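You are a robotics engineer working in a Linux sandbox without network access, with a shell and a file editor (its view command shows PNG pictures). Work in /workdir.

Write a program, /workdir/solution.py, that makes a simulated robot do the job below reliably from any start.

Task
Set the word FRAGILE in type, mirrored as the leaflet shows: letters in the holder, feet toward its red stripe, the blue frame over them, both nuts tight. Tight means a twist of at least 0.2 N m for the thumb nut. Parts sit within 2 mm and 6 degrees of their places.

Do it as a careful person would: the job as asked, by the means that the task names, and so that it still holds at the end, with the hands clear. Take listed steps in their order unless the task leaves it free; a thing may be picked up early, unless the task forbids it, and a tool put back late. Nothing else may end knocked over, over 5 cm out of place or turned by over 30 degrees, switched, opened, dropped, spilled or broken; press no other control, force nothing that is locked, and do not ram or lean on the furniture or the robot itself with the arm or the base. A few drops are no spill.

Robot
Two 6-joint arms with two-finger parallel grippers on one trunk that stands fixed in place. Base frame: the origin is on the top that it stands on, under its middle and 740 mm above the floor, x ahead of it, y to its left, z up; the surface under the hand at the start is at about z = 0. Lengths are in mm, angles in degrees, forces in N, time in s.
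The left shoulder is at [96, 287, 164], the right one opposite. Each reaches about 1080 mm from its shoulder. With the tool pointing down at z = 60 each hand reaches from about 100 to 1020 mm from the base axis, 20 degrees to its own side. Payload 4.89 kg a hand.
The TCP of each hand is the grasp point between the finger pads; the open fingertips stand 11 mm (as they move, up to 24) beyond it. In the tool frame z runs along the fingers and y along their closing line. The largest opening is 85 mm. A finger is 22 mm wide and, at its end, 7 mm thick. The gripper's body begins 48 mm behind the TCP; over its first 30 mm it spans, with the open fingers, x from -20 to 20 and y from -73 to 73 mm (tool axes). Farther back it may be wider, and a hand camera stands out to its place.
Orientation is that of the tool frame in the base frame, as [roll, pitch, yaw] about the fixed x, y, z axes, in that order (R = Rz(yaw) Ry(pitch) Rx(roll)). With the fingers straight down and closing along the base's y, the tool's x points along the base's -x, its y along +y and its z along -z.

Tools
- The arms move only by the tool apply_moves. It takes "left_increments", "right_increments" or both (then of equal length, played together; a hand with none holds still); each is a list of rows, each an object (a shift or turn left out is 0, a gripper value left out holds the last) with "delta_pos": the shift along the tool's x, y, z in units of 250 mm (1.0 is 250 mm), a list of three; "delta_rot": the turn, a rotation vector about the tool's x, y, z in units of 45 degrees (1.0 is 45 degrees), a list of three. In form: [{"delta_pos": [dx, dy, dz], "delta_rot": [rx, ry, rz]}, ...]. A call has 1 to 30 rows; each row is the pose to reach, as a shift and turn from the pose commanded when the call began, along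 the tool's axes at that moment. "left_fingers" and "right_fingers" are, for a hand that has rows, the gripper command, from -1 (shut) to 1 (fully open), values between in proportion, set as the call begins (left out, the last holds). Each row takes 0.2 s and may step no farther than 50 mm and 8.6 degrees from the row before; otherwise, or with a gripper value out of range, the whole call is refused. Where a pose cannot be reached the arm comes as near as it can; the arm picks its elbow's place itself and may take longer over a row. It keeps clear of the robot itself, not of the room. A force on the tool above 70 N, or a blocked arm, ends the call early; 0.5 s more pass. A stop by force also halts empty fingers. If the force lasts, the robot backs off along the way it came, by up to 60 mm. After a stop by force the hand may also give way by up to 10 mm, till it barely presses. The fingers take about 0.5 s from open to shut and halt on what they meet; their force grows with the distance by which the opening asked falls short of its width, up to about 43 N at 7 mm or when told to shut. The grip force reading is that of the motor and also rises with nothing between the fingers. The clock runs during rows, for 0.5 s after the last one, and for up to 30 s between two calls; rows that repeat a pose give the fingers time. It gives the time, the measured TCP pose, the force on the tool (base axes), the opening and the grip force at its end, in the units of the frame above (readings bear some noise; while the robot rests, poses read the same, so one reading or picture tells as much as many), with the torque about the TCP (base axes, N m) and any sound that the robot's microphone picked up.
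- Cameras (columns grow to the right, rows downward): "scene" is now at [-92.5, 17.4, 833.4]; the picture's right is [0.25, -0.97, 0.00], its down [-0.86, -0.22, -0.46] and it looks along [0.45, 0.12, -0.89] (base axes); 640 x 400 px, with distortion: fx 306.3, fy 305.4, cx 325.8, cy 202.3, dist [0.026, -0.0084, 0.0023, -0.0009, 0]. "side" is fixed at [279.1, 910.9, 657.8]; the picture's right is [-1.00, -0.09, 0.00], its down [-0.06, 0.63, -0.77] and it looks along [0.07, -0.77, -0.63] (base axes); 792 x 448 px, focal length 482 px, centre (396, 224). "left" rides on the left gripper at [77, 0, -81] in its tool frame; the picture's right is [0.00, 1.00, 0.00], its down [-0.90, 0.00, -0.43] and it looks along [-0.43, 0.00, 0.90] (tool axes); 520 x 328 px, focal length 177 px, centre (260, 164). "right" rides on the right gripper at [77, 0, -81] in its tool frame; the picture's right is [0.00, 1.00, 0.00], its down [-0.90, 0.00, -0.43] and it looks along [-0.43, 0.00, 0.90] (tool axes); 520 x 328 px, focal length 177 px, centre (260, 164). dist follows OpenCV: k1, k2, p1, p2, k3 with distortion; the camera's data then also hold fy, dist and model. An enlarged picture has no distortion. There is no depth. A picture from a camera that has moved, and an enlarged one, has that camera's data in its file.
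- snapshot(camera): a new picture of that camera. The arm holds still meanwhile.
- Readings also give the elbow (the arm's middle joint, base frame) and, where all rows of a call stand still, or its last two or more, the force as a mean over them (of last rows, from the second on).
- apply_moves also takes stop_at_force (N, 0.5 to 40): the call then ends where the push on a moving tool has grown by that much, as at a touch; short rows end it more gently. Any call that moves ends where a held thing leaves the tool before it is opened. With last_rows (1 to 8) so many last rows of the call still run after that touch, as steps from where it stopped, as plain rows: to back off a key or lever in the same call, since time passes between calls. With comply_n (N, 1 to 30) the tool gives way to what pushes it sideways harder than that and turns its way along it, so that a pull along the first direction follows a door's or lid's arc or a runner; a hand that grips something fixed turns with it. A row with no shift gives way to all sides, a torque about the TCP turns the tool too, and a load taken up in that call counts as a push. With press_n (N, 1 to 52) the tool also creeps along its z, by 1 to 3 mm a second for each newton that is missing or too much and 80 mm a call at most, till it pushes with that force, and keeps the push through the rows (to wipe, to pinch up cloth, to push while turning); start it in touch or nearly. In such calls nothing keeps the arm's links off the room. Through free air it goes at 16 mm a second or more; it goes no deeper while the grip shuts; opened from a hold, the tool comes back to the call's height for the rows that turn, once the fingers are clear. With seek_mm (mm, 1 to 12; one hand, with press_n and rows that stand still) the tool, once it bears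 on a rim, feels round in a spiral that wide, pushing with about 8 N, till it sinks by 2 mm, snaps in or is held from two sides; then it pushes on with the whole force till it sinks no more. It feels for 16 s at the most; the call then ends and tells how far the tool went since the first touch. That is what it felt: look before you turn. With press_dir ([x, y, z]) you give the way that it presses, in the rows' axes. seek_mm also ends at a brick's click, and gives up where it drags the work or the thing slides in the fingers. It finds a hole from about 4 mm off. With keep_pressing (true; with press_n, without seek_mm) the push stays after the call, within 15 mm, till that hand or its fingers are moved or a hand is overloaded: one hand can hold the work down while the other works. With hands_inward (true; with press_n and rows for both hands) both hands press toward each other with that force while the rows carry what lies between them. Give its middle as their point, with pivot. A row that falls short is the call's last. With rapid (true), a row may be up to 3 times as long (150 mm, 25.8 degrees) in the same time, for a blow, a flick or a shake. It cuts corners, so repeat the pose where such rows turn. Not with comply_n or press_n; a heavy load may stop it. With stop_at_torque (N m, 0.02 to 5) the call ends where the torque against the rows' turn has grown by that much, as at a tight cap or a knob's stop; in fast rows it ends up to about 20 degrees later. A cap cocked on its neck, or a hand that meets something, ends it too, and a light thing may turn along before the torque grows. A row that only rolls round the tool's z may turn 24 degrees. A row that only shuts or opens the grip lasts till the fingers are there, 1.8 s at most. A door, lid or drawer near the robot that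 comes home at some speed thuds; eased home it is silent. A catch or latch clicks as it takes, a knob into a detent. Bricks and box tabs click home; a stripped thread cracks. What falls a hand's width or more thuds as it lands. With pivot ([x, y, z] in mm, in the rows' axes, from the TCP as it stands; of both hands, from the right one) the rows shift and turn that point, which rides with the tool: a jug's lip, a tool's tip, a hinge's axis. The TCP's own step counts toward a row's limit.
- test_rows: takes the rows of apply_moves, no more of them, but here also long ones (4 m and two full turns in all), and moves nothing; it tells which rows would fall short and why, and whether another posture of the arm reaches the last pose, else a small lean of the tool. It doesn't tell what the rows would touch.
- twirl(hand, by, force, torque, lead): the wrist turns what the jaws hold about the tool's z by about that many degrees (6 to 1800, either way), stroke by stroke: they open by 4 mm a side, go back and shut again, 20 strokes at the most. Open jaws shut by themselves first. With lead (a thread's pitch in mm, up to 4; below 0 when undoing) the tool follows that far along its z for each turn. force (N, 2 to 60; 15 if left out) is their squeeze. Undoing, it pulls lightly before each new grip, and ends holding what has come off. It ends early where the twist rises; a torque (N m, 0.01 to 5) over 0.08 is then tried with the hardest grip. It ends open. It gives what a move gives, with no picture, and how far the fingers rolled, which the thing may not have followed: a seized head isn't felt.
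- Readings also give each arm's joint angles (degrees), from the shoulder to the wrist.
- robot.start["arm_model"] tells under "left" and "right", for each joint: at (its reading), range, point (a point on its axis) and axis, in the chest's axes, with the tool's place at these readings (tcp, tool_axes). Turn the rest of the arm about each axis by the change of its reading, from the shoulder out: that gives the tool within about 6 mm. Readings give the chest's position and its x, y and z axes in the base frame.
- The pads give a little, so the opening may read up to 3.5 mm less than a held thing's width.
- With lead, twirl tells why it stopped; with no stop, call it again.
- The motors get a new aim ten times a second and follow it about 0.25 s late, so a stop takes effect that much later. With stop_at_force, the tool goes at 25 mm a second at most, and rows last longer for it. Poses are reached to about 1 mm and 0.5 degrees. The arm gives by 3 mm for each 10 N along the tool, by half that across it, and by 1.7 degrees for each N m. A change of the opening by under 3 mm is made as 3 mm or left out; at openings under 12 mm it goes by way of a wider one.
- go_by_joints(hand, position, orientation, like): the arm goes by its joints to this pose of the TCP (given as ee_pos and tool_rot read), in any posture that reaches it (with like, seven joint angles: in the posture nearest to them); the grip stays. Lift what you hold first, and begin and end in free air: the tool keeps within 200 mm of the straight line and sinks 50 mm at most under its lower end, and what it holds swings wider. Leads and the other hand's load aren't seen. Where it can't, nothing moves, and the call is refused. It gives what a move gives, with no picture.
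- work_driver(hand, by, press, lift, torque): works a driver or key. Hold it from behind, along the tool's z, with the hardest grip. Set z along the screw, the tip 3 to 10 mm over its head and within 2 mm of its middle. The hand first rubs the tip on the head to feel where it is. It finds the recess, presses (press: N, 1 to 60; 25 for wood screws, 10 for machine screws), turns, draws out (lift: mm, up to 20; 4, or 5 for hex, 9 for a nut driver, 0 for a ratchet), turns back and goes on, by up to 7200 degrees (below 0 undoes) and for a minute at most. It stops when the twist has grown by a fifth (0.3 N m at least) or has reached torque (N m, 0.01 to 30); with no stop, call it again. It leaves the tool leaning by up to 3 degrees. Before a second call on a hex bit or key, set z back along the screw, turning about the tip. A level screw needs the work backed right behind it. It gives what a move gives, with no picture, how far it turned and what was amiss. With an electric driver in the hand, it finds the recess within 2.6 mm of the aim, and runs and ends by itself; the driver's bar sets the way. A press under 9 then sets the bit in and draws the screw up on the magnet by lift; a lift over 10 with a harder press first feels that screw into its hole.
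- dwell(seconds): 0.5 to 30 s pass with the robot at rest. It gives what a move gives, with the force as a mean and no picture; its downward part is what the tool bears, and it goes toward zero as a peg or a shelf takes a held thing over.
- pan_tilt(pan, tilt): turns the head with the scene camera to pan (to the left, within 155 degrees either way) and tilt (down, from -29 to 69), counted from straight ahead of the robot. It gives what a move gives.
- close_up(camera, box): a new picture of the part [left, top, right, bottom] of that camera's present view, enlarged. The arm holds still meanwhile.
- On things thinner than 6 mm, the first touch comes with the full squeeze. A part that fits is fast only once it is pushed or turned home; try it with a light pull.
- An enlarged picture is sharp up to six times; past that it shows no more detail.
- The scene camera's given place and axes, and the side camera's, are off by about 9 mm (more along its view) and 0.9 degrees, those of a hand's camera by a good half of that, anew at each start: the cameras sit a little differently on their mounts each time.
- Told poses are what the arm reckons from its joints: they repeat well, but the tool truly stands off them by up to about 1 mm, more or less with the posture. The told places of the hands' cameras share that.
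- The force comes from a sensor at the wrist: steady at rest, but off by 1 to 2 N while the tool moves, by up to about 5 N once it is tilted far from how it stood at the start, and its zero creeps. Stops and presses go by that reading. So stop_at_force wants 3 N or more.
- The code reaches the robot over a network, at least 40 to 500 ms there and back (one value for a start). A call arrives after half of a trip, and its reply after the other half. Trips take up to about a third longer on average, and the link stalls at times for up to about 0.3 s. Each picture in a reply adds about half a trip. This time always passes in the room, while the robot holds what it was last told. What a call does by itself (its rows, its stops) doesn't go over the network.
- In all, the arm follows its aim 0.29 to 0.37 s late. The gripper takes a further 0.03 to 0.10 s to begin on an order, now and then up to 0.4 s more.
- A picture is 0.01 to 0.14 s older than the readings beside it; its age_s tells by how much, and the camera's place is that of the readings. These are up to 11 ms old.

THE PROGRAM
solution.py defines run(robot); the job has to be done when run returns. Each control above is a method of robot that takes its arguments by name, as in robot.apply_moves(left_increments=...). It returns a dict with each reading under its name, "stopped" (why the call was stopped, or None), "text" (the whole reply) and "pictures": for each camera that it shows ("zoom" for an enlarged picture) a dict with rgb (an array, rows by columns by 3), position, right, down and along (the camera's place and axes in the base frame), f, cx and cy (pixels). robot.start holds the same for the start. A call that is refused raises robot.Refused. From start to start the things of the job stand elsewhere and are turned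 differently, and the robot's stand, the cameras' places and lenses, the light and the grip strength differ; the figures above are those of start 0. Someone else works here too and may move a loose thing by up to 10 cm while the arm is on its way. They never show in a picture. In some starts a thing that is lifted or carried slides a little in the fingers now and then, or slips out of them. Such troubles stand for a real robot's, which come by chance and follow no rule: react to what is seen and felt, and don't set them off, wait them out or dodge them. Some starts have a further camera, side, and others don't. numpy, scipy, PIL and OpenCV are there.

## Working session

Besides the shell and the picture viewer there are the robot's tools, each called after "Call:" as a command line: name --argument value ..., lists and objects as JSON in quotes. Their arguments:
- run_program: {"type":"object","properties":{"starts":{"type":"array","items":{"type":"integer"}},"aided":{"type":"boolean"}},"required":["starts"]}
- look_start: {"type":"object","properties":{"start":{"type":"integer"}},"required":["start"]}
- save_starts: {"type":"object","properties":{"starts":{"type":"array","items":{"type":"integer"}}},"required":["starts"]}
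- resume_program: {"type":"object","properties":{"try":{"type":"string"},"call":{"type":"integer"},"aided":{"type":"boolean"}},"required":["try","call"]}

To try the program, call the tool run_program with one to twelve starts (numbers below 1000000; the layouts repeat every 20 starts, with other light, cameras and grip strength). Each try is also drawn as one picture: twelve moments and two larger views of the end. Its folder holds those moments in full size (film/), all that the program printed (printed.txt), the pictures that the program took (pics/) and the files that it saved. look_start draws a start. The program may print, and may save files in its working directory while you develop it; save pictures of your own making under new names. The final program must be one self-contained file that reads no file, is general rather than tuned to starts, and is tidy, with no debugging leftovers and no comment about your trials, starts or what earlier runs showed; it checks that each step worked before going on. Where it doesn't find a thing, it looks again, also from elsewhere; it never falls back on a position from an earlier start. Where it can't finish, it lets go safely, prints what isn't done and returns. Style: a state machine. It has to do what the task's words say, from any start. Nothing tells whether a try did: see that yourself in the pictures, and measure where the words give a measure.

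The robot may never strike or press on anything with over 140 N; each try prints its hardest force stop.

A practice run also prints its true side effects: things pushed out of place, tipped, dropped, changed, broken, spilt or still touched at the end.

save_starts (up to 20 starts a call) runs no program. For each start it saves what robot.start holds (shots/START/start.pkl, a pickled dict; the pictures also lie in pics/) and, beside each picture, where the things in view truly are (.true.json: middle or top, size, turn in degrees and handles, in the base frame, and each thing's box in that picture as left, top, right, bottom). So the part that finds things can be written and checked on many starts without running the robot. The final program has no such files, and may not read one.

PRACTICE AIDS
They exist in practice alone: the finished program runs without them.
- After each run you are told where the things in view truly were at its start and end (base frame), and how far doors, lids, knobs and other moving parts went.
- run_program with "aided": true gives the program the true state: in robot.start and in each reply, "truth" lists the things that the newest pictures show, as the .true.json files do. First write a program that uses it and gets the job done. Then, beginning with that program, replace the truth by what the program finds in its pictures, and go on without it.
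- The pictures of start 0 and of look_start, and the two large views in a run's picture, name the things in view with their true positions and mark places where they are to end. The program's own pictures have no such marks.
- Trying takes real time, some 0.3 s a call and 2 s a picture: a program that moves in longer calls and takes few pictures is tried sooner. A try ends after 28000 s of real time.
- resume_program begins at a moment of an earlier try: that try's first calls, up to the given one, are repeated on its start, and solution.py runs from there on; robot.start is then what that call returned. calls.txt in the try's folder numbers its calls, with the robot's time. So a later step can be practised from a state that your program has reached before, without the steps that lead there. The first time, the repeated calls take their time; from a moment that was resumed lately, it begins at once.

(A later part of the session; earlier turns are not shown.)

```bash
cd /workdir; ls; ls dev dev/parts; wc -l dev/parts/*; cat dev/mk.sh; cat dev/tail_dbg.py
```

```text
dev
pics
runs
shots
solution.py
start0
dev:
base.py
data
ds.py
g1.py
g2.py
g3.py
geo.py
kin.py
lay.py
lg.sh
mk.sh
mont.py
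ortho.py
parts
refit.py
rv.py
t1.py
t10.py
t11.py
t12.py
t13.py
t14.py
t15.py
t16.py
t17.py
t18.py
t19.py
t2.py
t3.py
t4.py
t5.py
t6.py
t7.py
t8.py
t9.py
tail_dbg.py
truth.py
x1.py
x1run.py
x2run.py
x3run.py
x4run.py

dev/parts:
00_head.py
10_poses.py
20_camera.py
30_shapes.py
32_match.py
33_recognise.py
34_overview.py
40_bench.py
50_arm.py
60_plan.py
70_job.py
   23 dev/parts/00_head.py
   66 dev/parts/10_poses.py
   83 dev/parts/20_camera.py
  144 dev/parts/30_shapes.py
  141 dev/parts/32_match.py
  172 dev/parts/33_recognise.py
   85 dev/parts/34_overview.py
  155 dev/parts/40_bench.py
  238 dev/parts/50_arm.py
  200 dev/parts/60_plan.py
  410 dev/parts/70_job.py
 1717 total
#!/bin/bash
# mk.sh [extra python lines]: builds solution.py with the debug tail;  mk.sh final: clean file
cd /workdir/dev
if [ "$1" = final ]; then cat parts/*.py > ../solution.py; else { cat parts/*.py tail_dbg.py; echo "$1"; } > ../solution.py; fi
python -m pyflakes ../solution.py 2>/dev/null; python -c "import ast;ast.parse(open('/workdir/solution.py').read())"; wc -l ../solution.py


# ======== development logging (not part of the final file)
import pickle as _pk, time as _time, builtins as _bi, traceback as _tb
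np.set_printoptions(suppress=True)
_LOG = open('log.txt', 'w'); _J = [None]; _REC = []
def _t(): return _J[0].link.reading.get('time_s', 0) if _J[0] else 0
def log(*a): _LOG.write(f'{_t():7.1f} ' + ' '.join(map(str, a)) + '\n'); _LOG.flush()
def print(*a): log('##', *a); _bi.print(f'{_t():.0f}', *[str(x)[:150] for x in a])
def _p(T): return np.r_[T[:3, 3].round(1), round(np.degrees(np.arctan2(T[1, 0], T[0, 0])), 1), round(angle(T[:3, 2], Z), 1)].tolist()
_N = [0]
_vi = View.__init__
def _vinit(self, rgb, told, focal, centre, camera):
    _vi(self, rgb, told, focal, centre, camera); _N[0] += 1; self.n = _N[0]
    _pk.dump(dict(rgb=cv2.imencode('.png', rgb)[1], told=told, focal=focal, centre=centre, name=camera.name, mount=camera.mount, error=camera.error,
                  opening=_J[0].link.reading.get(camera.name + '_width')), open(f'v{self.n:03d}.pkl', 'wb'))
View.__init__ = _vinit
def _wrap(cls, name, show):
    f = getattr(cls, name) if cls else globals()[name]
    def g(*a, **k):
        t = _time.process_time(); r = f(*a, **k)
        try: s = show(r, *a, **k)
        except Exception as e: s = 'LOGERR ' + repr(e)
        if s is not None: log('  ', name, s, f'[{_time.process_time() - t:.1f}s]')
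        return r
    setattr(cls, name, g) if cls else globals().__setitem__(name, g)
def _s(x): return x and f'{x.kind} {_p(x.pose)} sh {x.share:.2f} ev {x.evidence:.0f}'
_wrap(None, 'recognise', lambda r, v, spot, *a: f'v{v.n} {spot.round()} -> {_s(r)}')
_wrap(None, 'refit', lambda r, p, vs, *a: f'{[v.n for v in vs]} {p.kind} {_p(p.pose)} -> {_s(r)}')
_wrap(None, 'calibrate', lambda r, v, o: f'v{v.n} {r:.2f} {untwist(v.camera.error).round(2)}')
_wrap(Bench, 'seated', lambda r, b, l, vs: f'{l} {[v.n for v in vs]} {r is not None and _p(r)}')
_wrap(Planner, 'best', lambda r, *a: r and f'{r.part.kind} {r.arm.name} {r.label} cost {r.cost:.1f} w {r.faces.width} grasp {_p(r.grasp)} goal {_p(r.goal)}')
_wrap(Job, 'travel', lambda r, j, arm, pose, *a, **k: f'{arm.name} {_p(pose)} {r}')
_wrap(Job, 'holder_views', lambda r, j, p: f'{[v.n for v in r]} {_p(j.bench.holder)}')
_wrap(Job, 'see_holder', lambda r, j, v, s: f'v{v.n} {_p(r)} sh {_LF[0].share:.2f}')
_wrap(Job, 'see_held', lambda r, j, v: f'v{v.n} {_p(r)} sh {_LF[0].share:.2f} in tool {untwist(j.plan.grip).round(1)}')
_wrap(Arm, 'feel', lambda r, a, p, *x: f'{r} to {_p(p)} at {_p(a.pose)} F {a.force}')
_wrap(Arm, 'set_fingers', lambda r, a, o: f'{o} -> {a.opening}')
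_wrap(Link, 'call', lambda r, l, c, **k: (f'{c} {r} ' + (l.reading['text'].split('time_s')[0][:300] if c == 'twirl' else '')) if r or c == 'twirl' else None)
_LF = [None]; _fit = fit
def fit(*a, **k):
    _LF[0] = _fit(*a, **k); return _LF[0]
def _state(name):
    f = getattr(Job, name)
    def g(self):
        _J[0] = self; log(name.upper(), self.label or '')
        b = self.bench
        _REC.append((name, _N[0], dict(holder=b.holder, leaflet=b.leaflet, risers=b.risers, fitted=b.fitted, bare=b.bare, tight=set(b.tight),
                                       loose=[(x.kind, x.pose) for x in b.loose]), self.plan and self.plan.grip, self.label))
        _pk.dump(_REC, open('states.pkl', 'wb'))
        if name == STOP_AT and len(b.fitted) >= STOP_FITTED: return State.DONE
        return f(self)
    setattr(Job, name, g)
STOP_AT, STOP_FITTED = None, 0
for _st in State:
    if _st is not State.DONE: _state(_st.name.lower())
```

```bash
cd /workdir/dev/parts; cat 00_head.py 10_poses.py 20_camera.py 30_shapes.py
```

```text
"""Sets FRAGILE in the type holder, lays the frame over it and tightens both thumb nuts.

Lengths are in mm, angles in degrees, and poses are 4 x 4 matrices in the base frame.
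"""
import itertools
from dataclasses import dataclass, replace
from enum import Enum

import cv2
import numpy as np
from scipy import ndimage
from scipy.spatial import ConvexHull
from scipy.spatial.transform import Rotation

WORD = 'FRAGILE'
X, Y, Z = np.eye(3)
inv = np.linalg.inv


class Setback(Exception):
    """A step didn't work."""


# ---------------------------------------------------------------- poses

def length(v):
    return np.linalg.norm(v, axis=-1)


def unit(v):
    return v / np.maximum(length(v), 1e-12)[..., None]


def cross(a, b):
    return np.array([a[1] * b[2] - a[2] * b[1], a[2] * b[0] - a[0] * b[2], a[0] * b[1] - a[1] * b[0]])


def shift(x=0.0, y=0.0, z=0.0):
    pose = np.eye(4)
    pose[:3, 3] = x, y, z
    return pose


def twist(step):
    """The pose of a shift (first three values) and a rotation vector (last three)."""
    pose = shift(*step[:3])
    pose[:3, :3] = cv2.Rodrigues(np.radians(step[3:]))[0]
    return pose


def untwist(pose):
    return np.r_[pose[:3, 3], Rotation.from_matrix(pose[:3, :3]).as_rotvec(degrees=True)]


def turn(axis, degrees):
    return twist(np.r_[0, 0, 0, axis * float(degrees)])


def axes(x, z, origin):
    """The pose with this z axis and an x axis as near as may be to the one given."""
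    y = unit(cross(z, x))
    pose = shift(*origin)
    pose[:3, :3] = np.column_stack([cross(y, z), y, z])
    return pose


def moved(pose, points):
    return np.asarray(points) @ pose[:3, :3].T + pose[:3, 3]


def gap(a, b):
    """Distance and angle between two poses."""
    step = inv(a) @ b
    return length(step[:3, 3]), np.degrees(np.arccos(np.clip((np.trace(step) - 2) / 2, -1, 1)))


def angle(a, b):
    return np.degrees(np.arccos(np.clip(a @ b, -1, 1)))


def level(degrees):
    return np.array([np.cos(np.radians(degrees)), np.sin(np.radians(degrees)), 0.0])


def raised(pose, height):
    """The pose, lifted to this height if it is lower."""
    return shift(z=max(0.0, height - pose[2, 3])) @ pose


# ---------------------------------------------------------------- cameras

def camera_pose(picture):
    return axes(np.asarray(picture['right']), unit(np.asarray(picture['along'])), picture['position'])


class Camera:
    """A camera that rides on something; `error` is how it truly sits against the place that it tells."""

    def __init__(self, robot, name, carrier, spread):
        self.robot, self.name, self.carrier, self.spread = robot, name, carrier, spread
        picture = robot.snapshot(camera=name)['pictures'][name]
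        self.size = np.array(picture['rgb'].shape[1::-1], float)
        self.focal, self.centre = picture['f'], np.array([picture['cx'], picture['cy']])
        self.mount = inv(carrier()) @ camera_pose(picture)
        self.error, self.calibrated = np.eye(4), False

    def pixels(self, points):
        local = moved(inv(self.carrier() @ self.mount @ self.error), points)
        return self.centre + self.focal * local[..., :2] / np.maximum(local[..., 2:], 1)

    def enlarge(self, pixel, zoom):
        size = self.size / np.clip(zoom, 1.01, 6)
        corner = np.clip(pixel - size / 2, 0, self.size - size - 0.01)
        reply = self.robot.close_up(camera=self.name, box=np.r_[corner, corner + size].tolist())
        picture = reply['pictures']['zoom']
        return View(picture['rgb'], camera_pose(picture), picture['f'], (picture['cx'], picture['cy']), self)

    def look(self, point, zoom):
        return self.enlarge(self.pixels(point), zoom)


class View:
    """A picture without distortion and the pose of its camera (x right, y down, z along the view)."""

    def __init__(self, rgb, told, focal, centre, camera):
        self.told, self.focal, self.centre, self.camera = told, focal, np.asarray(centre), camera
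        self.size = np.array(rgb.shape[1::-1])
        self.screens = []    # shapes, with their poses, that hide what lies behind them
        self.tones = np.log(cv2.GaussianBlur(rgb.astype(np.float32), (0, 0), 0.7) + 6)

    @property
    def pose(self):
        return self.told @ self.camera.error

    @property
    def tool(self):
        return self.told @ inv(self.camera.mount)

    @property
    def eye(self):
        return self.pose[:3, 3]

    def pixels(self, points):
        local = moved(inv(self.pose), points)
        return self.centre + self.focal * local[..., :2] / np.maximum(local[..., 2:], 1)

    def margin(self, points):
        """How far inside the picture the points lie, in pixels."""
        return (self.size / 2 - np.abs(self.pixels(points) - self.size / 2)).min(-1)

    def shows(self, points, screens=()):
        shown = self.margin(points) > 3
        for shape, pose in [*self.screens, *screens]:
            shown &= shape.strike(moved(inv(pose), self.eye), moved(inv(pose), points))[0] > 1
        return shown

    def sample(self, points):
        """Logarithmic colours seen at a grid of points."""
        where = (self.pixels(points) - 0.5).astype(np.float32)
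        return cv2.remap(self.tones, where, None, cv2.INTER_LINEAR, borderMode=cv2.BORDER_REPLICATE)

    def onto(self, points, height):
        """Where the lines of sight through the points meet this height."""
        eye = self.eye
        return eye + (points - eye) * (height - eye[2]) / (points[..., 2:] - eye[2])


def grid(xs, ys, z=0.0):
    """Points with x along the first index and y along the second."""
    return np.stack(np.broadcast_arrays(np.asarray(xs, float)[:, None], np.asarray(ys, float)[None], z), -1)


# ---------------------------------------------------------------- shapes

BRONZE, BRASS, STEEL, STUD, DIVIDER, BLUE, BLACK = range(7)
CREASES = np.array([0.6, 0.4, 0.5, 0.0, 0.2, 0.5, 0.0])    # how well an edge shows between two faces of one stuff

PITCH, FLOOR, PAD_TOP, STUD_PLACE, STUD_TOP = 24.0, 14.0, 23.0, 123.0, 40.0
PLATE_TOP, LETTER_HEIGHT, FRAME_HEIGHT, NUT_HEIGHT, BOARD_HEIGHT = 33.0, 36.0, 8.0, 13.0, 6.0


def oblong(x0, x1, y0, y1):
    return [(x0, y0), (x1, y0), (x1, y1), (x0, y1)]


def ring(radius, x=0.0, sides=12):
    return [radius * level(360 * k / sides)[:2] + (x, 0) for k in range(sides)]


def prism(outline, bottom, top, stuff):
    return np.array([(x, y, z) for z in (bottom, top) for x, y in outline], float), stuff


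class Shape:
    """Convex solids, each given as (corners, stuff), with points along their edges."""

    def __init__(self, solids, spacing=2.0):
        self.solids = solids
        self.corners = np.vstack([corners for corners, _ in solids])
        self.middle = (self.corners.min(0) + self.corners.max(0)) / 2
        self.stuffs = np.array([stuff for _, stuff in solids])
        faces, samples = [], []
        for corners, _ in solids:
            planes = np.unique(np.round(ConvexHull(corners).equations, 5), axis=0)
            faces.append(planes)
            on = (np.abs(corners @ planes[:, :3].T + planes[:, 3]) < 0.01).astype(int)
            for a, b in corners[np.argwhere(np.triu(on @ on.T, 1) >= 2)]:
                count = int(round(length(b - a) / spacing + 0.15))
                samples += [np.r_[a + (b - a) * (k + 0.5) / count, (b - a) / count] for k in range(count)]
        self.planes = np.array([np.resize(planes, (max(map(len, faces)), 4)) for planes in faces])
        self.points, self.steps = np.hsplit(np.array(samples), 2)

    def boxes(self, pose, radius=0.0):
        """Its solids as blocks for a Room."""
        return [(pose @ shift(*(corners.max(0) + corners.min(0)) / 2), np.ptp(corners, axis=0) / 2, radius)
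                for corners, stuff in self.solids if stuff not in (BLACK, DIVIDER)]

    def placed(self, pose):
        return [(moved(pose, corners), stuff) for corners, stuff in self.solids]

    def strike(self, eye, targets):
        """Where rays from the eye through the targets first meet it: share of the way, stuff and normal."""
        normals = self.planes[..., :3].astype(np.float32)
        rate = ((targets - eye).astype(np.float32) @ normals.reshape(-1, 3).T).reshape(-1, *normals.shape[:2])
        share = -(normals @ eye + self.planes[..., 3]).astype(np.float32) / np.where(rate == 0, 1e-9, rate)
        entries = np.where(rate < 0, share, 0)
        entry = entries.max(2)
        entry[(entry > np.where(rate < 0, 9, share).min(2)) | (entry <= 0)] = 9
        rays, solid = np.arange(len(targets)), entry.argmin(1)
        share = entry[rays, solid]
        return share, np.where(share < 9, self.stuffs[solid], -1), normals[solid, entries[rays, solid].argmax(1)]

    def outline(self, pose, view, screens=()):
        """Edge points that show in the view, their steps along the edge, and their weights."""
        eye = moved(inv(pose), view.eye)
        inside = view.shows(moved(pose, self.points), screens)
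        points, steps = self.points[inside], self.steps[inside]
        aside = np.cross(steps, unit(points - eye))
        (near, stuff, normal), (near2, stuff2, normal2) = (
            self.strike(eye, points + side * unit(aside)) for side in (-0.12, 0.12))
        distance = length(points - eye)
        crease = ((normal * normal2).sum(1) < 0.8) | (np.abs(near - near2) * distance > 3)
        weights = np.where(stuff != stuff2, 1, crease * CREASES[stuff]) * length(aside)
        weights *= np.abs(np.minimum(near, near2) - 1) * distance < 1.2
        return points[weights > 0.1], steps[weights > 0.1], weights[weights > 0.1]


STEM, MIDDLE_STEM = oblong(4, 8, -10, 10), oblong(-2, 2, -10, 10)
TOP_BAR, MIDDLE_BAR, FOOT_BAR = oblong(-8, 8, 6, 10), oblong(-5, 8, -2, 2), oblong(-8, 8, -10, -6)
BOWL = [oblong(-4, 8, 6, 10), oblong(-4, 8, -2, 2), [(-4, 10), (-8, 7), (-8, 1), (-4, -2)]]
GLYPHS = {    # mirrored, as they stand on the type
    'F': [STEM, TOP_BAR, MIDDLE_BAR],
    'R': [STEM, *BOWL, [(-4.2, -2), (-0.3, -2), (-4, -10), (-8, -10)]],
    'A': [[(-8, -10), (-2, 10), (2, 10), (-4, -10)], [(8, -10), (2, 10), (-2, 10), (4, -10)], oblong(-4, 4, -6, -2)],
    'G': [oblong(-7, 4, 6, 10), [(4, 10), (8, 6.5), (8, -6.5), (4, -10)], oblong(-4, 4, -10, -6),
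          [(-4, -10), (-8, -7), (-8, 1), (-4, 1)], oblong(-5, 0, -2.2, 1)],
    'I': [MIDDLE_STEM],
    'L': [STEM, FOOT_BAR],
    'E': [STEM, TOP_BAR, MIDDLE_BAR, FOOT_BAR],
    'P': [STEM, *BOWL],
    'T': [MIDDLE_STEM, TOP_BAR],
}
TYPE_BODY = [prism(oblong(-10.3, 10.3, -17.7, 17.7), 0, 8, BRONZE), prism(oblong(-10.3, 10.3, -12.4, 12.4), 8, 31, BRONZE),
             prism(oblong(-9.5, 9.5, -11.6, 11.6), 31, PLATE_TOP, BRASS)]
SHAPES = {name: Shape(TYPE_BODY + [prism(stroke, PLATE_TOP, LETTER_HEIGHT, BLACK) for stroke in strokes])
          for name, strokes in GLYPHS.items()}
SHAPES['letter'] = Shape(TYPE_BODY)
SHAPES['nut'] = Shape([prism(ring(13), 4, NUT_HEIGHT, BRASS), prism(ring(7), 0, 4, BRASS),
                       prism(ring(3.2), -0.05, NUT_HEIGHT + 0.05, BLACK)])
SHAPES['frame'] = Shape([solid for s in (-1, 1) for solid in (
    prism(oblong(-136, 136, s * 13.5, s * 23.8), 0, FRAME_HEIGHT, BLUE),
    prism(oblong(s * 85, s * 136, -15, 15), 0, FRAME_HEIGHT, BLUE),
    prism(ring(3.8, s * STUD_PLACE), -0.05, FRAME_HEIGHT + 0.05, BLACK))], 3.0)


def holder_solids():
    """The holder: x runs along it and its red stripe is on the side toward -y."""
    solids = [prism(oblong(-139.1, 139.1, -26.9, 26.9), 0, FLOOR, STEEL)]
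    for s in (-1, 1):
        solids.append(prism(oblong(s * 111.2, s * 134.5, -21.8, 21.8), FLOOR, PAD_TOP, STEEL))
        rail = ((18.25, FLOOR), (25.4, FLOOR), (25.4, 21.3), (19.3, 21.3), (18.25, 18.3))
        solids.append((np.array([(x, s * y, z) for x in (-83.9, 83.9) for y, z in rail]), STEEL))
        stud = ((3, PAD_TOP), (3, STUD_TOP - 1), (2.1, STUD_TOP))
        solids.append((np.array([(*spot, z) for radius, z in stud for spot in ring(radius, s * STUD_PLACE, 8)]), STUD))
    for k in range(len(WORD) + 1):
        roof = ((-1.2, FLOOR), (1.2, FLOOR), (1.2, 17.4), (0, 20.3), (-1.2, 17.4))
        solids.append((np.array([((k - 3.5) * PITCH + x, y, z) for y in (-19, 19) for x, z in roof]), DIVIDER))
    return solids


SHAPES['holder'] = Shape(holder_solids(), 3.5)


def finger_reach(opening):
    """How far the fingertips stand beyond the TCP."""
    return 11.1 + 0.96 * (np.sqrt(57.15 ** 2 - (opening / 2 - 4.9) ** 2) - 43.04)


def finger_pads(opening):
    """The two pads in the tool frame."""
    tip = finger_reach(opening)
    face = [(s * x, tip - back) for s in (-1, 1) for x, back in ((11.1, 37.5), (11.1, 3.7), (8, 0))]
    return Shape([(np.array([(x, s * (opening / 2 + y), z) for x, z in face for y in layer]), stuff)
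                  for s in (-1, 1) for layer, stuff in (((0.1, 1.3), BLACK), ((1.3, 6.4), STEEL))], 1.5)


def finger_screen(opening):
    """All of the hand that its camera sees, drawn generously, in the tool frame."""
    tip, half = finger_reach(opening), opening / 2
    pad = [(11.7, half - 0.4, half + 7, tip + 0.5), (11.7, half - 0.4, half + 12, tip - 12),
           (11.7, half - 0.4, half + 16, tip - 39)]
    links = [(20, half + 3, half + 13, tip - 38), (20, half - 1, half + 36, tip - 46), (20, 0, 73, -75)]
    return Shape([(np.array([(x * wide, s * y, z) for wide, *ys, z in sections for x in (-1, 1) for y in ys]), BLACK)
                  for s in (-1, 1) for sections in (pad, links)], 9)
```

```bash
cd /workdir/dev/parts; cat 32_match.py 33_recognise.py 34_overview.py
```

```text
# ---------------------------------------------------------------- matching shapes to pictures

LEVEL = (5, 5, 0.01, 0.01, 0.01, 3)    # the spread of something that lies flat on the table
FIXED = (0.001,) * 6


def edge_offsets(view, points, steps, reach):
    """For edge points in the base frame: the picture's normals, the nearest good edge along them and its strength."""
    pixels = view.pixels(points)
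    along = unit(view.pixels(points + 0.05 * steps) - pixels)
    normals = along[:, ::-1] * (1, -1)
    scale = view.focal / moved(inv(view.pose), points)[:, 2]
    span = np.maximum(reach * scale, 1.5)
    offsets = np.arange(-np.ceil(span.max()) - 1, np.ceil(span.max()) + 1.1, 0.5)
    line = pixels[:, None] + normals[:, None] * offsets[:, None] - 0.5
    profile = sum(cv2.remap(view.tones, (line + side * along[:, None]).astype(np.float32), None, cv2.INTER_LINEAR,
                            borderMode=cv2.BORDER_REPLICATE) for side in (-1.5, 0, 1.5)) / 3
    slope = length(np.exp(profile[:, 2:]) - np.exp(profile[:, :-2]))
    before, here, after = slope[:, :-2], slope[:, 1:-1], slope[:, 2:]
    peaks = offsets[2:-2] + 0.25 * np.clip((before - after) / np.minimum(before - 2 * here + after, -1e-6), -1, 1)
    contrast = length(profile[:, 3:-1] - profile[:, 1:-3])
    strength = contrast ** 2 / (contrast ** 2 + 0.05 ** 2) * (here > before) * (here >= after)
    merit = strength * contrast ** 0.25 * np.exp(-0.5 * (peaks / (0.6 * span[:, None])) ** 2)
    rows, best = np.arange(len(points)), merit.argmax(1)
    offset = peaks[rows, best]
    return normals, pixels + normals * offset[:, None], offset / scale, strength[rows, best] * (np.abs(offset) < span)


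@dataclass(eq=False)
class Fit:
    pose: np.ndarray
    share: float       # of the edges that should show, the share that does
    evidence: float    # the length of edges that show, less a charge for those that don't


def fit(shape, pose, views, spread, reaches=(2.5, 1.5, 1.0, 0.7), basis=np.eye(4), camera=None, screens=()):
    """Moves a shape onto the edges in the views.

    `spread` is how far it may be off along and about the axes of `basis`. A camera, if given, is corrected as well.
    """
    pivot = np.array(basis)
    pivot[:3, 3] = moved(pose, shape.middle)
    start, state = pose, np.zeros(12)
    mounted = untwist(camera.error) if camera else np.zeros(6)
    stiffness = 1 / np.r_[spread, camera.spread if camera else [1e-4] * 6] ** 2
    state[6:], outlines = mounted, []
    for count, reach in enumerate(reaches):
        if count % 2 == 0:
            outlines = [(view, *shape.outline(pose, view, screens)) for view in views]
            outlines = [outline for outline in outlines if len(outline[1]) > 3]
        if not outlines:
            return Fit(pose, 0.0, 0.0)
        slopes, misses, weights = [], [], []
        for view, points, steps, weight in outlines:
            points, eye = moved(pose, points), view.pose
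            normals, _, offset, strength = edge_offsets(view, points, steps @ pose[:3, :3].T, reach)
            seen = moved(inv(eye), points)
            push = np.c_[normals, -(normals * seen[:, :2]).sum(1) / seen[:, 2]]
            local = push @ eye[:3, :3].T @ pivot[:3, :3]
            arm = (points - moved(pose, shape.middle)) @ pivot[:3, :3]
            slopes.append(np.c_[local, np.radians(np.cross(arm, local)), -push, -np.radians(np.cross(seen, push))])
            misses.append(offset)
            weights.append(weight * strength)
        slopes, misses, weights = np.vstack(slopes), np.concatenate(misses), np.concatenate(weights)
        step = np.zeros(12)
        for tolerance in (0.8, 0.5, 0.3, 0.3):
            trust = 2 * weights / (1 + ((misses - slopes @ step) / (tolerance * reach)) ** 2)
            step = np.linalg.solve(slopes.T * trust @ slopes + np.diag(stiffness),
                                   slopes.T * trust @ misses - stiffness * state)
        state += step
        pose = pivot @ twist(state[:6]) @ inv(pivot) @ start
        if camera:
            camera.error = twist(state[6:])
    shown = (weights * np.exp(-0.5 * ((misses - slopes @ step) / 0.45) ** 2)).sum()
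    expected = sum(outline[3].sum() for outline in outlines)
    return Fit(pose, shown / expected, (shown - 0.35 * expected) / len(outlines))


class Patch:
    """A view laid onto a level square, with maps of how clearly edges run there in each of twelve directions."""

    def __init__(self, view, centre, half, scale):
        self.view, self.centre, self.half, self.scale = view, centre, half, scale
        span = np.arange(-half, half, 1 / scale)
        points = grid(span, span) + centre
        self.tones = view.sample(points)
        dx, dy = np.gradient(cv2.GaussianBlur(self.tones, (0, 0), 0.8), axis=(0, 1))
        total = (dx * dx + dy * dy).sum(2)
        facing = ((dx * dx - dy * dy) + 2j * dx * dy).sum(2) / (total + 1e-9)
        clear = total / (total + 0.06 ** 2) * (view.margin(points) > 2)
        maps = [clear * np.maximum(-(facing * np.exp(-2j * np.pi * k / 12)).real, 0) ** 3 for k in range(12)]
        self.maps = [edges - 0.6 * cv2.blur(edges, (15, 15)) - 0.08 for edges in maps]

    def cells(self, points):
        return ((self.view.onto(points, self.centre[2]) - self.centre)[:, :2] + self.half) * self.scale

    def slide(self, shape, poses, reach, screens=()):
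        """Slides a shape over the patch from each of the poses; gives the poses reached, the best first."""
        side = int(reach * self.scale)
        maps = np.pad(np.array(self.maps, np.float32), ((0, 0), (side, side), (side, side)))
        windows = np.lib.stride_tricks.sliding_window_view(maps, (2 * side + 1,) * 2, (1, 2))
        results = []
        for pose in poses:
            points, steps, weights = shape.outline(pose, self.view, screens)
            cells = self.cells(moved(pose, points))
            along = self.cells(moved(pose, points + steps)) - cells
            ways = np.round(np.arctan2(along[:, 1], along[:, 0]) * 12 / np.pi).astype(int) % 12
            i, j = np.clip(np.round(cells).astype(int), 0, len(self.tones) - 1).T
            scores = np.tensordot(weights.astype(np.float32), windows[ways, i, j], 1)
            best = np.array(np.unravel_index(scores.argmax(), scores.shape))
            results.append((scores.max(), shift(*(best - side) / self.scale) @ pose))
        return [pose for _, pose in sorted(results, key=lambda result: -result[0])]


def locate(shape, pose, view, reach, turns=(0,), spread=(4, 4, 1, 0.3, 0.3, 2), screens=()):
    """Finds a long shape in one view within reach of a pose."""
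    patch = Patch(view, moved(pose, shape.middle), 160 + reach, 1.2)
    for radius, ways in ((reach, turns), (4, (-1, -0.5, 0, 0.5, 1))):
        pose = patch.slide(shape, [pose @ turn(Z, way) for way in ways], radius, screens)[0]
    return fit(shape, pose, [view], spread, (2, 1.5, 1, 0.7), screens=screens)


def calibrate(view, opening):
    """Finds how a hand camera truly sits from where it sees the finger pads; gives the share that matched."""
    camera, pads = view.camera, finger_pads(opening)
    view.told, view.screens, camera.error = camera.mount, [], np.eye(4)
    poses = [shift(z=z) @ turn(Z, roll) for z in range(-20, 21, 2) for roll in (-1, 0, 1)]
    camera.error = inv(Patch(view, pads.middle, 95, 2).slide(pads, poses, 22)[0] @ camera.mount) @ camera.mount
    return fit(pads, np.eye(4), [view], FIXED, (1.5, 1.5, 1, 1, 0.7, 0.5), camera=camera).share


def stripe_redness(pose, views):
    """How red the holder's side toward -y is, or None if no view shows that side."""
    points = moved(pose, grid(range(-80, 81, 8), [0]) + [0, -27, 6])
    tones = []
    for view in views:
        showing = (view.margin(points) > 3) & (unit(view.eye - points) @ -pose[:3, 1] > 0.12)
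        tones += list(view.sample(points)[showing])
    return np.median(np.array(tones) @ [1, -1, 0]) if len(tones) > 3 else None


# ---------------------------------------------------------------- telling the small parts

LOOSE, FLAT = (4, 4, 2.5, 5, 5, 5), (4, 4, 0.6, 0.2, 0.2, 5)
INK = (1, 0, -0.7)
FACE_POINTS = grid(np.arange(-9, 9.1, 0.5), np.arange(-11, 11.1, 0.5), PLATE_TOP)


@dataclass(eq=False)
class Sighting:
    kind: str    # a key of SHAPES; 'letter' is one whose face can't be read
    pose: np.ndarray
    share: float
    evidence: float
    inspected: bool = False    # by a hand camera

    @property
    def middle(self):
        return moved(self.pose, SHAPES[self.kind].middle)


def resting(shape, pose, spot):
    """A shape in this attitude with its middle over a spot and its lowest corner level with it."""
    return shift(*(spot - moved(pose, shape.middle))[:2], spot[2] - moved(pose, shape.corners)[:, 2].min()) @ pose


def tilted(pose, pivot, most, step):
    """The pose, and the poses that come of tilting it every way about a point."""
    span = np.arange(-most, most + 1, step)
    return [shift(*pivot) @ twist(np.r_[0, 0, 0, x, y, 0]) @ shift(*-pivot) @ pose
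            for x in span for y in span if np.hypot(x, y) <= most + 0.3 * step]


def lustre(tones):
    """High on the bronze of a letter's face, low on its black stroke."""
    return np.float32(tones @ INK)


def face_matches(view, spot, reach):
    """Letters standing near a spot whose faces match the view, as (score, name, pose), the best first."""
    scale, half, height, matches = 1.25, 24, 34.5, {}
    span = np.arange(-reach - half / scale, reach + half / scale, 1 / scale)
    for yaw in range(0, 360, 10):
        place = shift(*spot) @ turn(Z, yaw)
        seen = lustre(view.sample(moved(place, grid(span, span, height))))
        sight = moved(inv(place), view.eye) - height * Z

        def drawn(outlines, bottom, top):
            canvas = np.zeros((8 * half + 4,) * 2, np.float32)
            for outline in outlines:
                spots = np.vstack([outline + (height - z) * sight[:2] / sight[2] for z in (bottom, top)])
                cv2.fillConvexPoly(canvas, cv2.convexHull(np.int32(4 * (spots[:, ::-1] * scale + half) + 2)), 1)
            return cv2.resize(canvas, (2 * half + 1,) * 2, interpolation=cv2.INTER_AREA)

        body = np.maximum(drawn([oblong(-9, 9, -11, 11)], 20, PLATE_TOP), drawn([oblong(-8, 8, -10, 10)], 34, 36))
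        mean, square = (cv2.matchTemplate(power, body, cv2.TM_CCORR) / body.sum() for power in (seen, seen * seen))
        deviation = np.sqrt(np.maximum(square - mean * mean, 0.005))
        for name, strokes in GLYPHS.items():
            face = drawn(strokes, PLATE_TOP, LETTER_HEIGHT)
            darker = mean - cv2.matchTemplate(seen, face, cv2.TM_CCORR) / face.sum()
            scores = darker / deviation / np.sqrt(body.sum() / face.sum() - 1)
            i, j = np.unravel_index(scores.argmax(), scores.shape)
            if scores[i, j] > matches.get((name, yaw // 90), (-1,))[0]:
                matches[name, yaw // 90] = float(scores[i, j]), name, place @ shift(span[i + half], span[j + half])
    return sorted(matches.values(), key=lambda match: -match[0])


def read_face(pose, view):
    """The letter on the face of a piece of type as (score, lead over the next best, name, pose), or None."""
    eye, points = moved(inv(pose), view.eye), FACE_POINTS.reshape(-1, 3)
    if angle(unit(eye - PLATE_TOP * Z), Z) > 62 or view.shows(moved(pose, points)).mean() < 0.95:
        return None
    seen = lustre(view.sample(moved(pose, FACE_POINTS))).ravel()
    readings = []
    for name, way in itertools.product(GLYPHS, (0, 180)):
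        if name != 'I' or not way:
            stuff = SHAPES[name].strike(moved(turn(Z, way), eye), moved(turn(Z, way), points))[1]
            face = cv2.GaussianBlur(np.float32(stuff != BLACK).reshape(FACE_POINTS.shape[:2]), (0, 0), 1)
            readings.append((np.corrcoef(face.ravel(), seen)[0, 1], name, pose @ turn(Z, way)))
    (score, name, pose), (second, _, _) = sorted(readings, key=lambda reading: -reading[0])[:2]
    return score, score - second, name, pose


def tint(sighting, view):
    """Warmth and yellowness of the metal of a part, as the view shows it."""
    shape, eye = SHAPES[sighting.kind], moved(inv(sighting.pose), view.eye)
    points = shape.middle + 0.8 * (shape.points - shape.middle)
    points = moved(sighting.pose, points[shape.strike(eye, points)[1] != BLACK])
    red, green, blue = view.sample(points[None])[0].T
    return np.median(red - blue), np.percentile(green - blue, 30)


def flattened(shape, pose, eye):
    """Poses in which a part would rest flat on the table or a board and look much the same from the eye."""
    up = max((side * axis for axis in pose[:3, :3].T for side in (-1, 1)), key=lambda axis: axis[2])
    if angle(up, Z) > 28:
        return []
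    corners = moved(pose, shape.corners)
    top = moved(pose, shape.middle) + up * np.ptp(corners @ up) / 2
    pose = shift(*top) @ turn(unit(cross(up, Z)), angle(up, Z)) @ shift(*-top) @ pose
    lowest = moved(pose, shape.corners)[:, 2].min()
    return [shift(*(eye - top) * (height - lowest) / (eye - top)[2]) @ pose
            for height in (0, BOARD_HEIGHT) if abs(height - lowest) < 12]


def examine(kind, pose, views):
    """Fits a part to the views, taking it to rest flat unless it fits clearly better at a tilt."""
    shape, reaches = SHAPES[kind], (2, 1.5, 1, 0.7)
    free = fit(shape, pose, views, LOOSE, reaches)
    free.evidence = 0.92 * free.evidence - 3
    fits = [free] + [fit(shape, flat, views, FLAT, reaches) for flat in flattened(shape, free.pose, views[-1].eye)]
    best = max(fits, key=lambda found: found.evidence)
    return Sighting(kind, best.pose, best.share, best.evidence)


def best_of(sightings, count=1):
    return sorted(filter(None, sightings), key=lambda sighting: -sighting.evidence)[:count]


def retilted(sighting, patch, pivot):
    """The best fit of a part among all tilts about one of its points."""
    poses = patch.slide(SHAPES[sighting.kind], tilted(sighting.pose, moved(sighting.pose, pivot), 20, 5), 2)
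    return best_of([sighting] + [examine(sighting.kind, pose, [patch.view]) for pose in poses[:2]])[0]


def named(sighting, view):
    """A sighting of a letter under the name that its face bears, or None if that can't be read."""
    score, lead, name, pose = read_face(sighting.pose, view) or (0, 0, None, None)
    if score < 0.75 or lead < 0.04:
        return None
    return sighting if name == sighting.kind and gap(pose, sighting.pose)[1] < 90 else examine(name, pose, [view])


def recognise(view, spot, reach, taken=()):
    """The letter or nut that rests within reach of a spot and apart from the places taken, or None."""
    patch = Patch(view, spot + 17 * Z, reach + 40, 2)

    def tried(guesses):
        sightings = [examine(kind, pose, [view]) for kind, pose in guesses]
        return [found for found in sightings if all(length((found.middle - place)[:2]) > 17 for place in taken)]

    def lying(kind, attitudes, count):
        poses = [resting(SHAPES[kind], attitude, spot) for attitude in attitudes]
        return tried((kind, pose) for pose in patch.slide(SHAPES[kind], poses, reach)[:count])

    standing = tried((name, pose) for score, name, pose in face_matches(view, spot, reach)[:8] if score > 0.5)
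    letters = best_of(named(retilted(found, patch, LETTER_HEIGHT * Z), view) for found in best_of(standing))
    if letters and letters[0].share > 0.62:
        return letters[0]
    attitudes = [turn(Z, 15), turn(X, 180), *tilted(np.eye(4), np.zeros(3), 45, 15)]
    nuts = lying('nut', attitudes + [turn(level(way), 90) for way in range(0, 360, 15)], 5)
    for found in best_of(found for found in nuts if tint(found, view)[1] > 0.6 and found.share > 0.6):
        return found
    fallen = [found for attitude in (turn(Y, 90), turn(Y, 74), turn(Y, 106), turn(X, 101), turn(X, 180))
              for found in lying('letter', [turn(Z, yaw) @ attitude for yaw in range(0, 360, 10)], 3)]
    fallen = [retilted(found, patch, SHAPES['letter'].middle) for found in best_of(fallen, 2) if found.share > 0.45]
    letters += [named(found, view) or found for found in fallen if tint(found, view)[0] > 0.28]
    return next((found for found in best_of(letters) if found.share > 0.6 and found.evidence > 45), None)


def refit(part, views, reach):
    """A part looked for anew within reach of its pose in the last view and fitted to all of them, or None."""
    shape, view = SHAPES[part.kind], views[-1]
    if part.kind == 'frame':
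        found = locate(shape, part.pose, view, reach, (-4, -2, 0, 2, 4), (4, 4, 8, 2, 2, 2))
        pose = fit(shape, found.pose, views, (3, 3, 3, 1, 1, 1)).pose
    else:
        pose = Patch(view, part.middle, reach + 40, 2).slide(shape, [part.pose], reach)[0]
        pose = examine(part.kind, pose, views).pose
    check = fit(shape, pose, [view], FIXED, (0.7,))
    return replace(part, pose=pose, share=check.share, evidence=check.evidence) if check.share > 0.4 else None


# ---------------------------------------------------------------- the table from above

class Overview:
    """Views laid side by side onto the table top, sorted by colour."""
    STEP = 2.0
    POINTS = grid(np.arange(-40, 720, STEP), np.arange(-560, 680, STEP))

    def __init__(self, views):
        self.views = views
        margins = np.array([view.margin(self.POINTS[::4, ::4]) for view in views]).repeat(4, 1).repeat(4, 2)
        self.source, seen = margins.argmax(0), margins.max(0) > 8
        tones = np.zeros(self.POINTS.shape, np.float32)
        for k, view in enumerate(views):
            own = self.source == k
            for box in ndimage.find_objects(own.astype(int)):
                tones[box][own[box]] = view.sample(self.POINTS[box])[own[box]]
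        red, green, blue = np.moveaxis(cv2.GaussianBlur(tones, (0, 0), 0.8), 2, 0)
        table = seen & (red - green < np.percentile((red - green)[seen], 45))
        warmth, yellow = (tint - np.median(tint[table]) for tint in (red - green, green - blue))
        self.blue = seen & (yellow < -0.33) & (warmth < 0.05)
        self.warm = seen & (warmth > 0.1) & (warmth + yellow > 0.22)
        self.pale = seen & (warmth > 0.08) & ~self.warm
        self.table = seen & (np.abs(warmth) <= 0.08) & (np.abs(yellow) < 0.15)
        shade = cv2.morphologyEx(np.where(seen, blue, 0), cv2.MORPH_BLACKHAT, self.disc(64))
        self.spots = np.minimum(shade, 1.2) * cv2.dilate(np.uint8(self.warm), self.disc(10))

    def disc(self, width):
        return cv2.getStructuringElement(cv2.MORPH_ELLIPSE, (int(width / self.STEP) | 1,) * 2)

    def opened(self, mask, width):
        return cv2.morphologyEx(np.uint8(mask), cv2.MORPH_OPEN, np.ones((int(width / self.STEP) | 1,) * 2)) > 0

    def cell(self, points):
        cells = np.round((np.asarray(points)[..., :2] - self.POINTS[0, 0, :2]) / self.STEP).astype(int)
        return tuple(np.moveaxis(np.clip(cells, 0, np.array(self.source.shape) - 1), -1, 0))

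    def view_of(self, point):
        return self.views[self.source[self.cell(point)]]

    def covered(self, corners, grow):
        """The part of the table that a convex thing hides."""
        feet = self.view_of(corners.mean(0)).onto(corners, 0)
        hull = cv2.convexHull(np.int32((feet[:, :2] - self.POINTS[0, 0, :2])[:, ::-1] / self.STEP))
        return cv2.dilate(cv2.fillConvexPoly(np.zeros(self.source.shape, np.uint8), hull, 1), self.disc(2 * grow)) > 0

    def candidates(self, hidden):
        """Places where a small part may lie, the likeliest first."""
        blots = cv2.morphologyEx(self.spots * ~hidden, cv2.MORPH_OPEN, self.disc(10))
        strength = cv2.GaussianBlur(blots, (0, 0), 9 / self.STEP)
        peaks = (strength == cv2.dilate(strength, self.disc(24))) & (strength > 0.12)
        return self.POINTS[peaks][np.argsort(-strength[peaks])]

    def best_place(self, mask, boxes, yaws, height):
        """Where weighted boxes (weight, x0, x1, y0, y1) gather the most of a mask: the score and the pose."""
        step, side = 4.0, 380
        middle = self.POINTS.mean((0, 1))
        coarse = cv2.blur(np.float32(mask), (3, 3))
        best = -np.inf, None
        for yaw in yaws:
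            corner = shift(*middle) @ turn(Z, yaw) @ shift(-step * side / 2, -step * side / 2)
            onto = np.c_[corner[:2, :2] * step, corner[:2, 3] - self.POINTS[0, 0, :2]][::-1, [1, 0, 2]] / self.STEP
            turned = cv2.warpAffine(coarse, onto, (side, side), flags=cv2.INTER_LINEAR | cv2.WARP_INVERSE_MAP)
            score = sum(weight * np.roll(cv2.blur(turned, (round((y1 - y0) / step) | 1, round((x1 - x0) / step) | 1)),
                                         (-round((x0 + x1) / 2 / step), -round((y0 + y1) / 2 / step)), (0, 1))
                        for weight, x0, x1, y0, y1 in boxes)
            if score.max() > best[0]:
                best = score.max(), corner @ shift(*step * np.array(np.unravel_index(score.argmax(), score.shape)))
        score, pose = best
        pose[:2, 3] = self.view_of(pose[:3, 3]).onto(pose[:3, 3], height)[:2]
        return score, pose

    def bar(self, mask, half_length, half_width, height):
        """The place of a long thing that lies free."""
        boxes = [(1, -half_length, half_length, -half_width, half_width)]
        for s in (-1, 1):
            boxes.append((-0.35, -half_length, half_length, *sorted((s * (half_width + 6), s * (half_width + 26)))))
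            boxes.append((-0.1, *sorted((s * (half_length + 2), s * (half_length + 18))), -half_width, half_width))
        return self.best_place(mask, boxes, range(0, 180, 3), height)

    def leaflet(self):
        """The middle of the leaflet's foot, with x pointing behind it."""
        boxes = [(1, 0, 40, -205, 205), (-0.8, -36, -4, -205, 205), (-0.15, 0, 40, 225, 255), (-0.15, 0, 40, -255, -225)]
        return self.best_place(self.pale, boxes, range(-40, 41, 2), 0)
```

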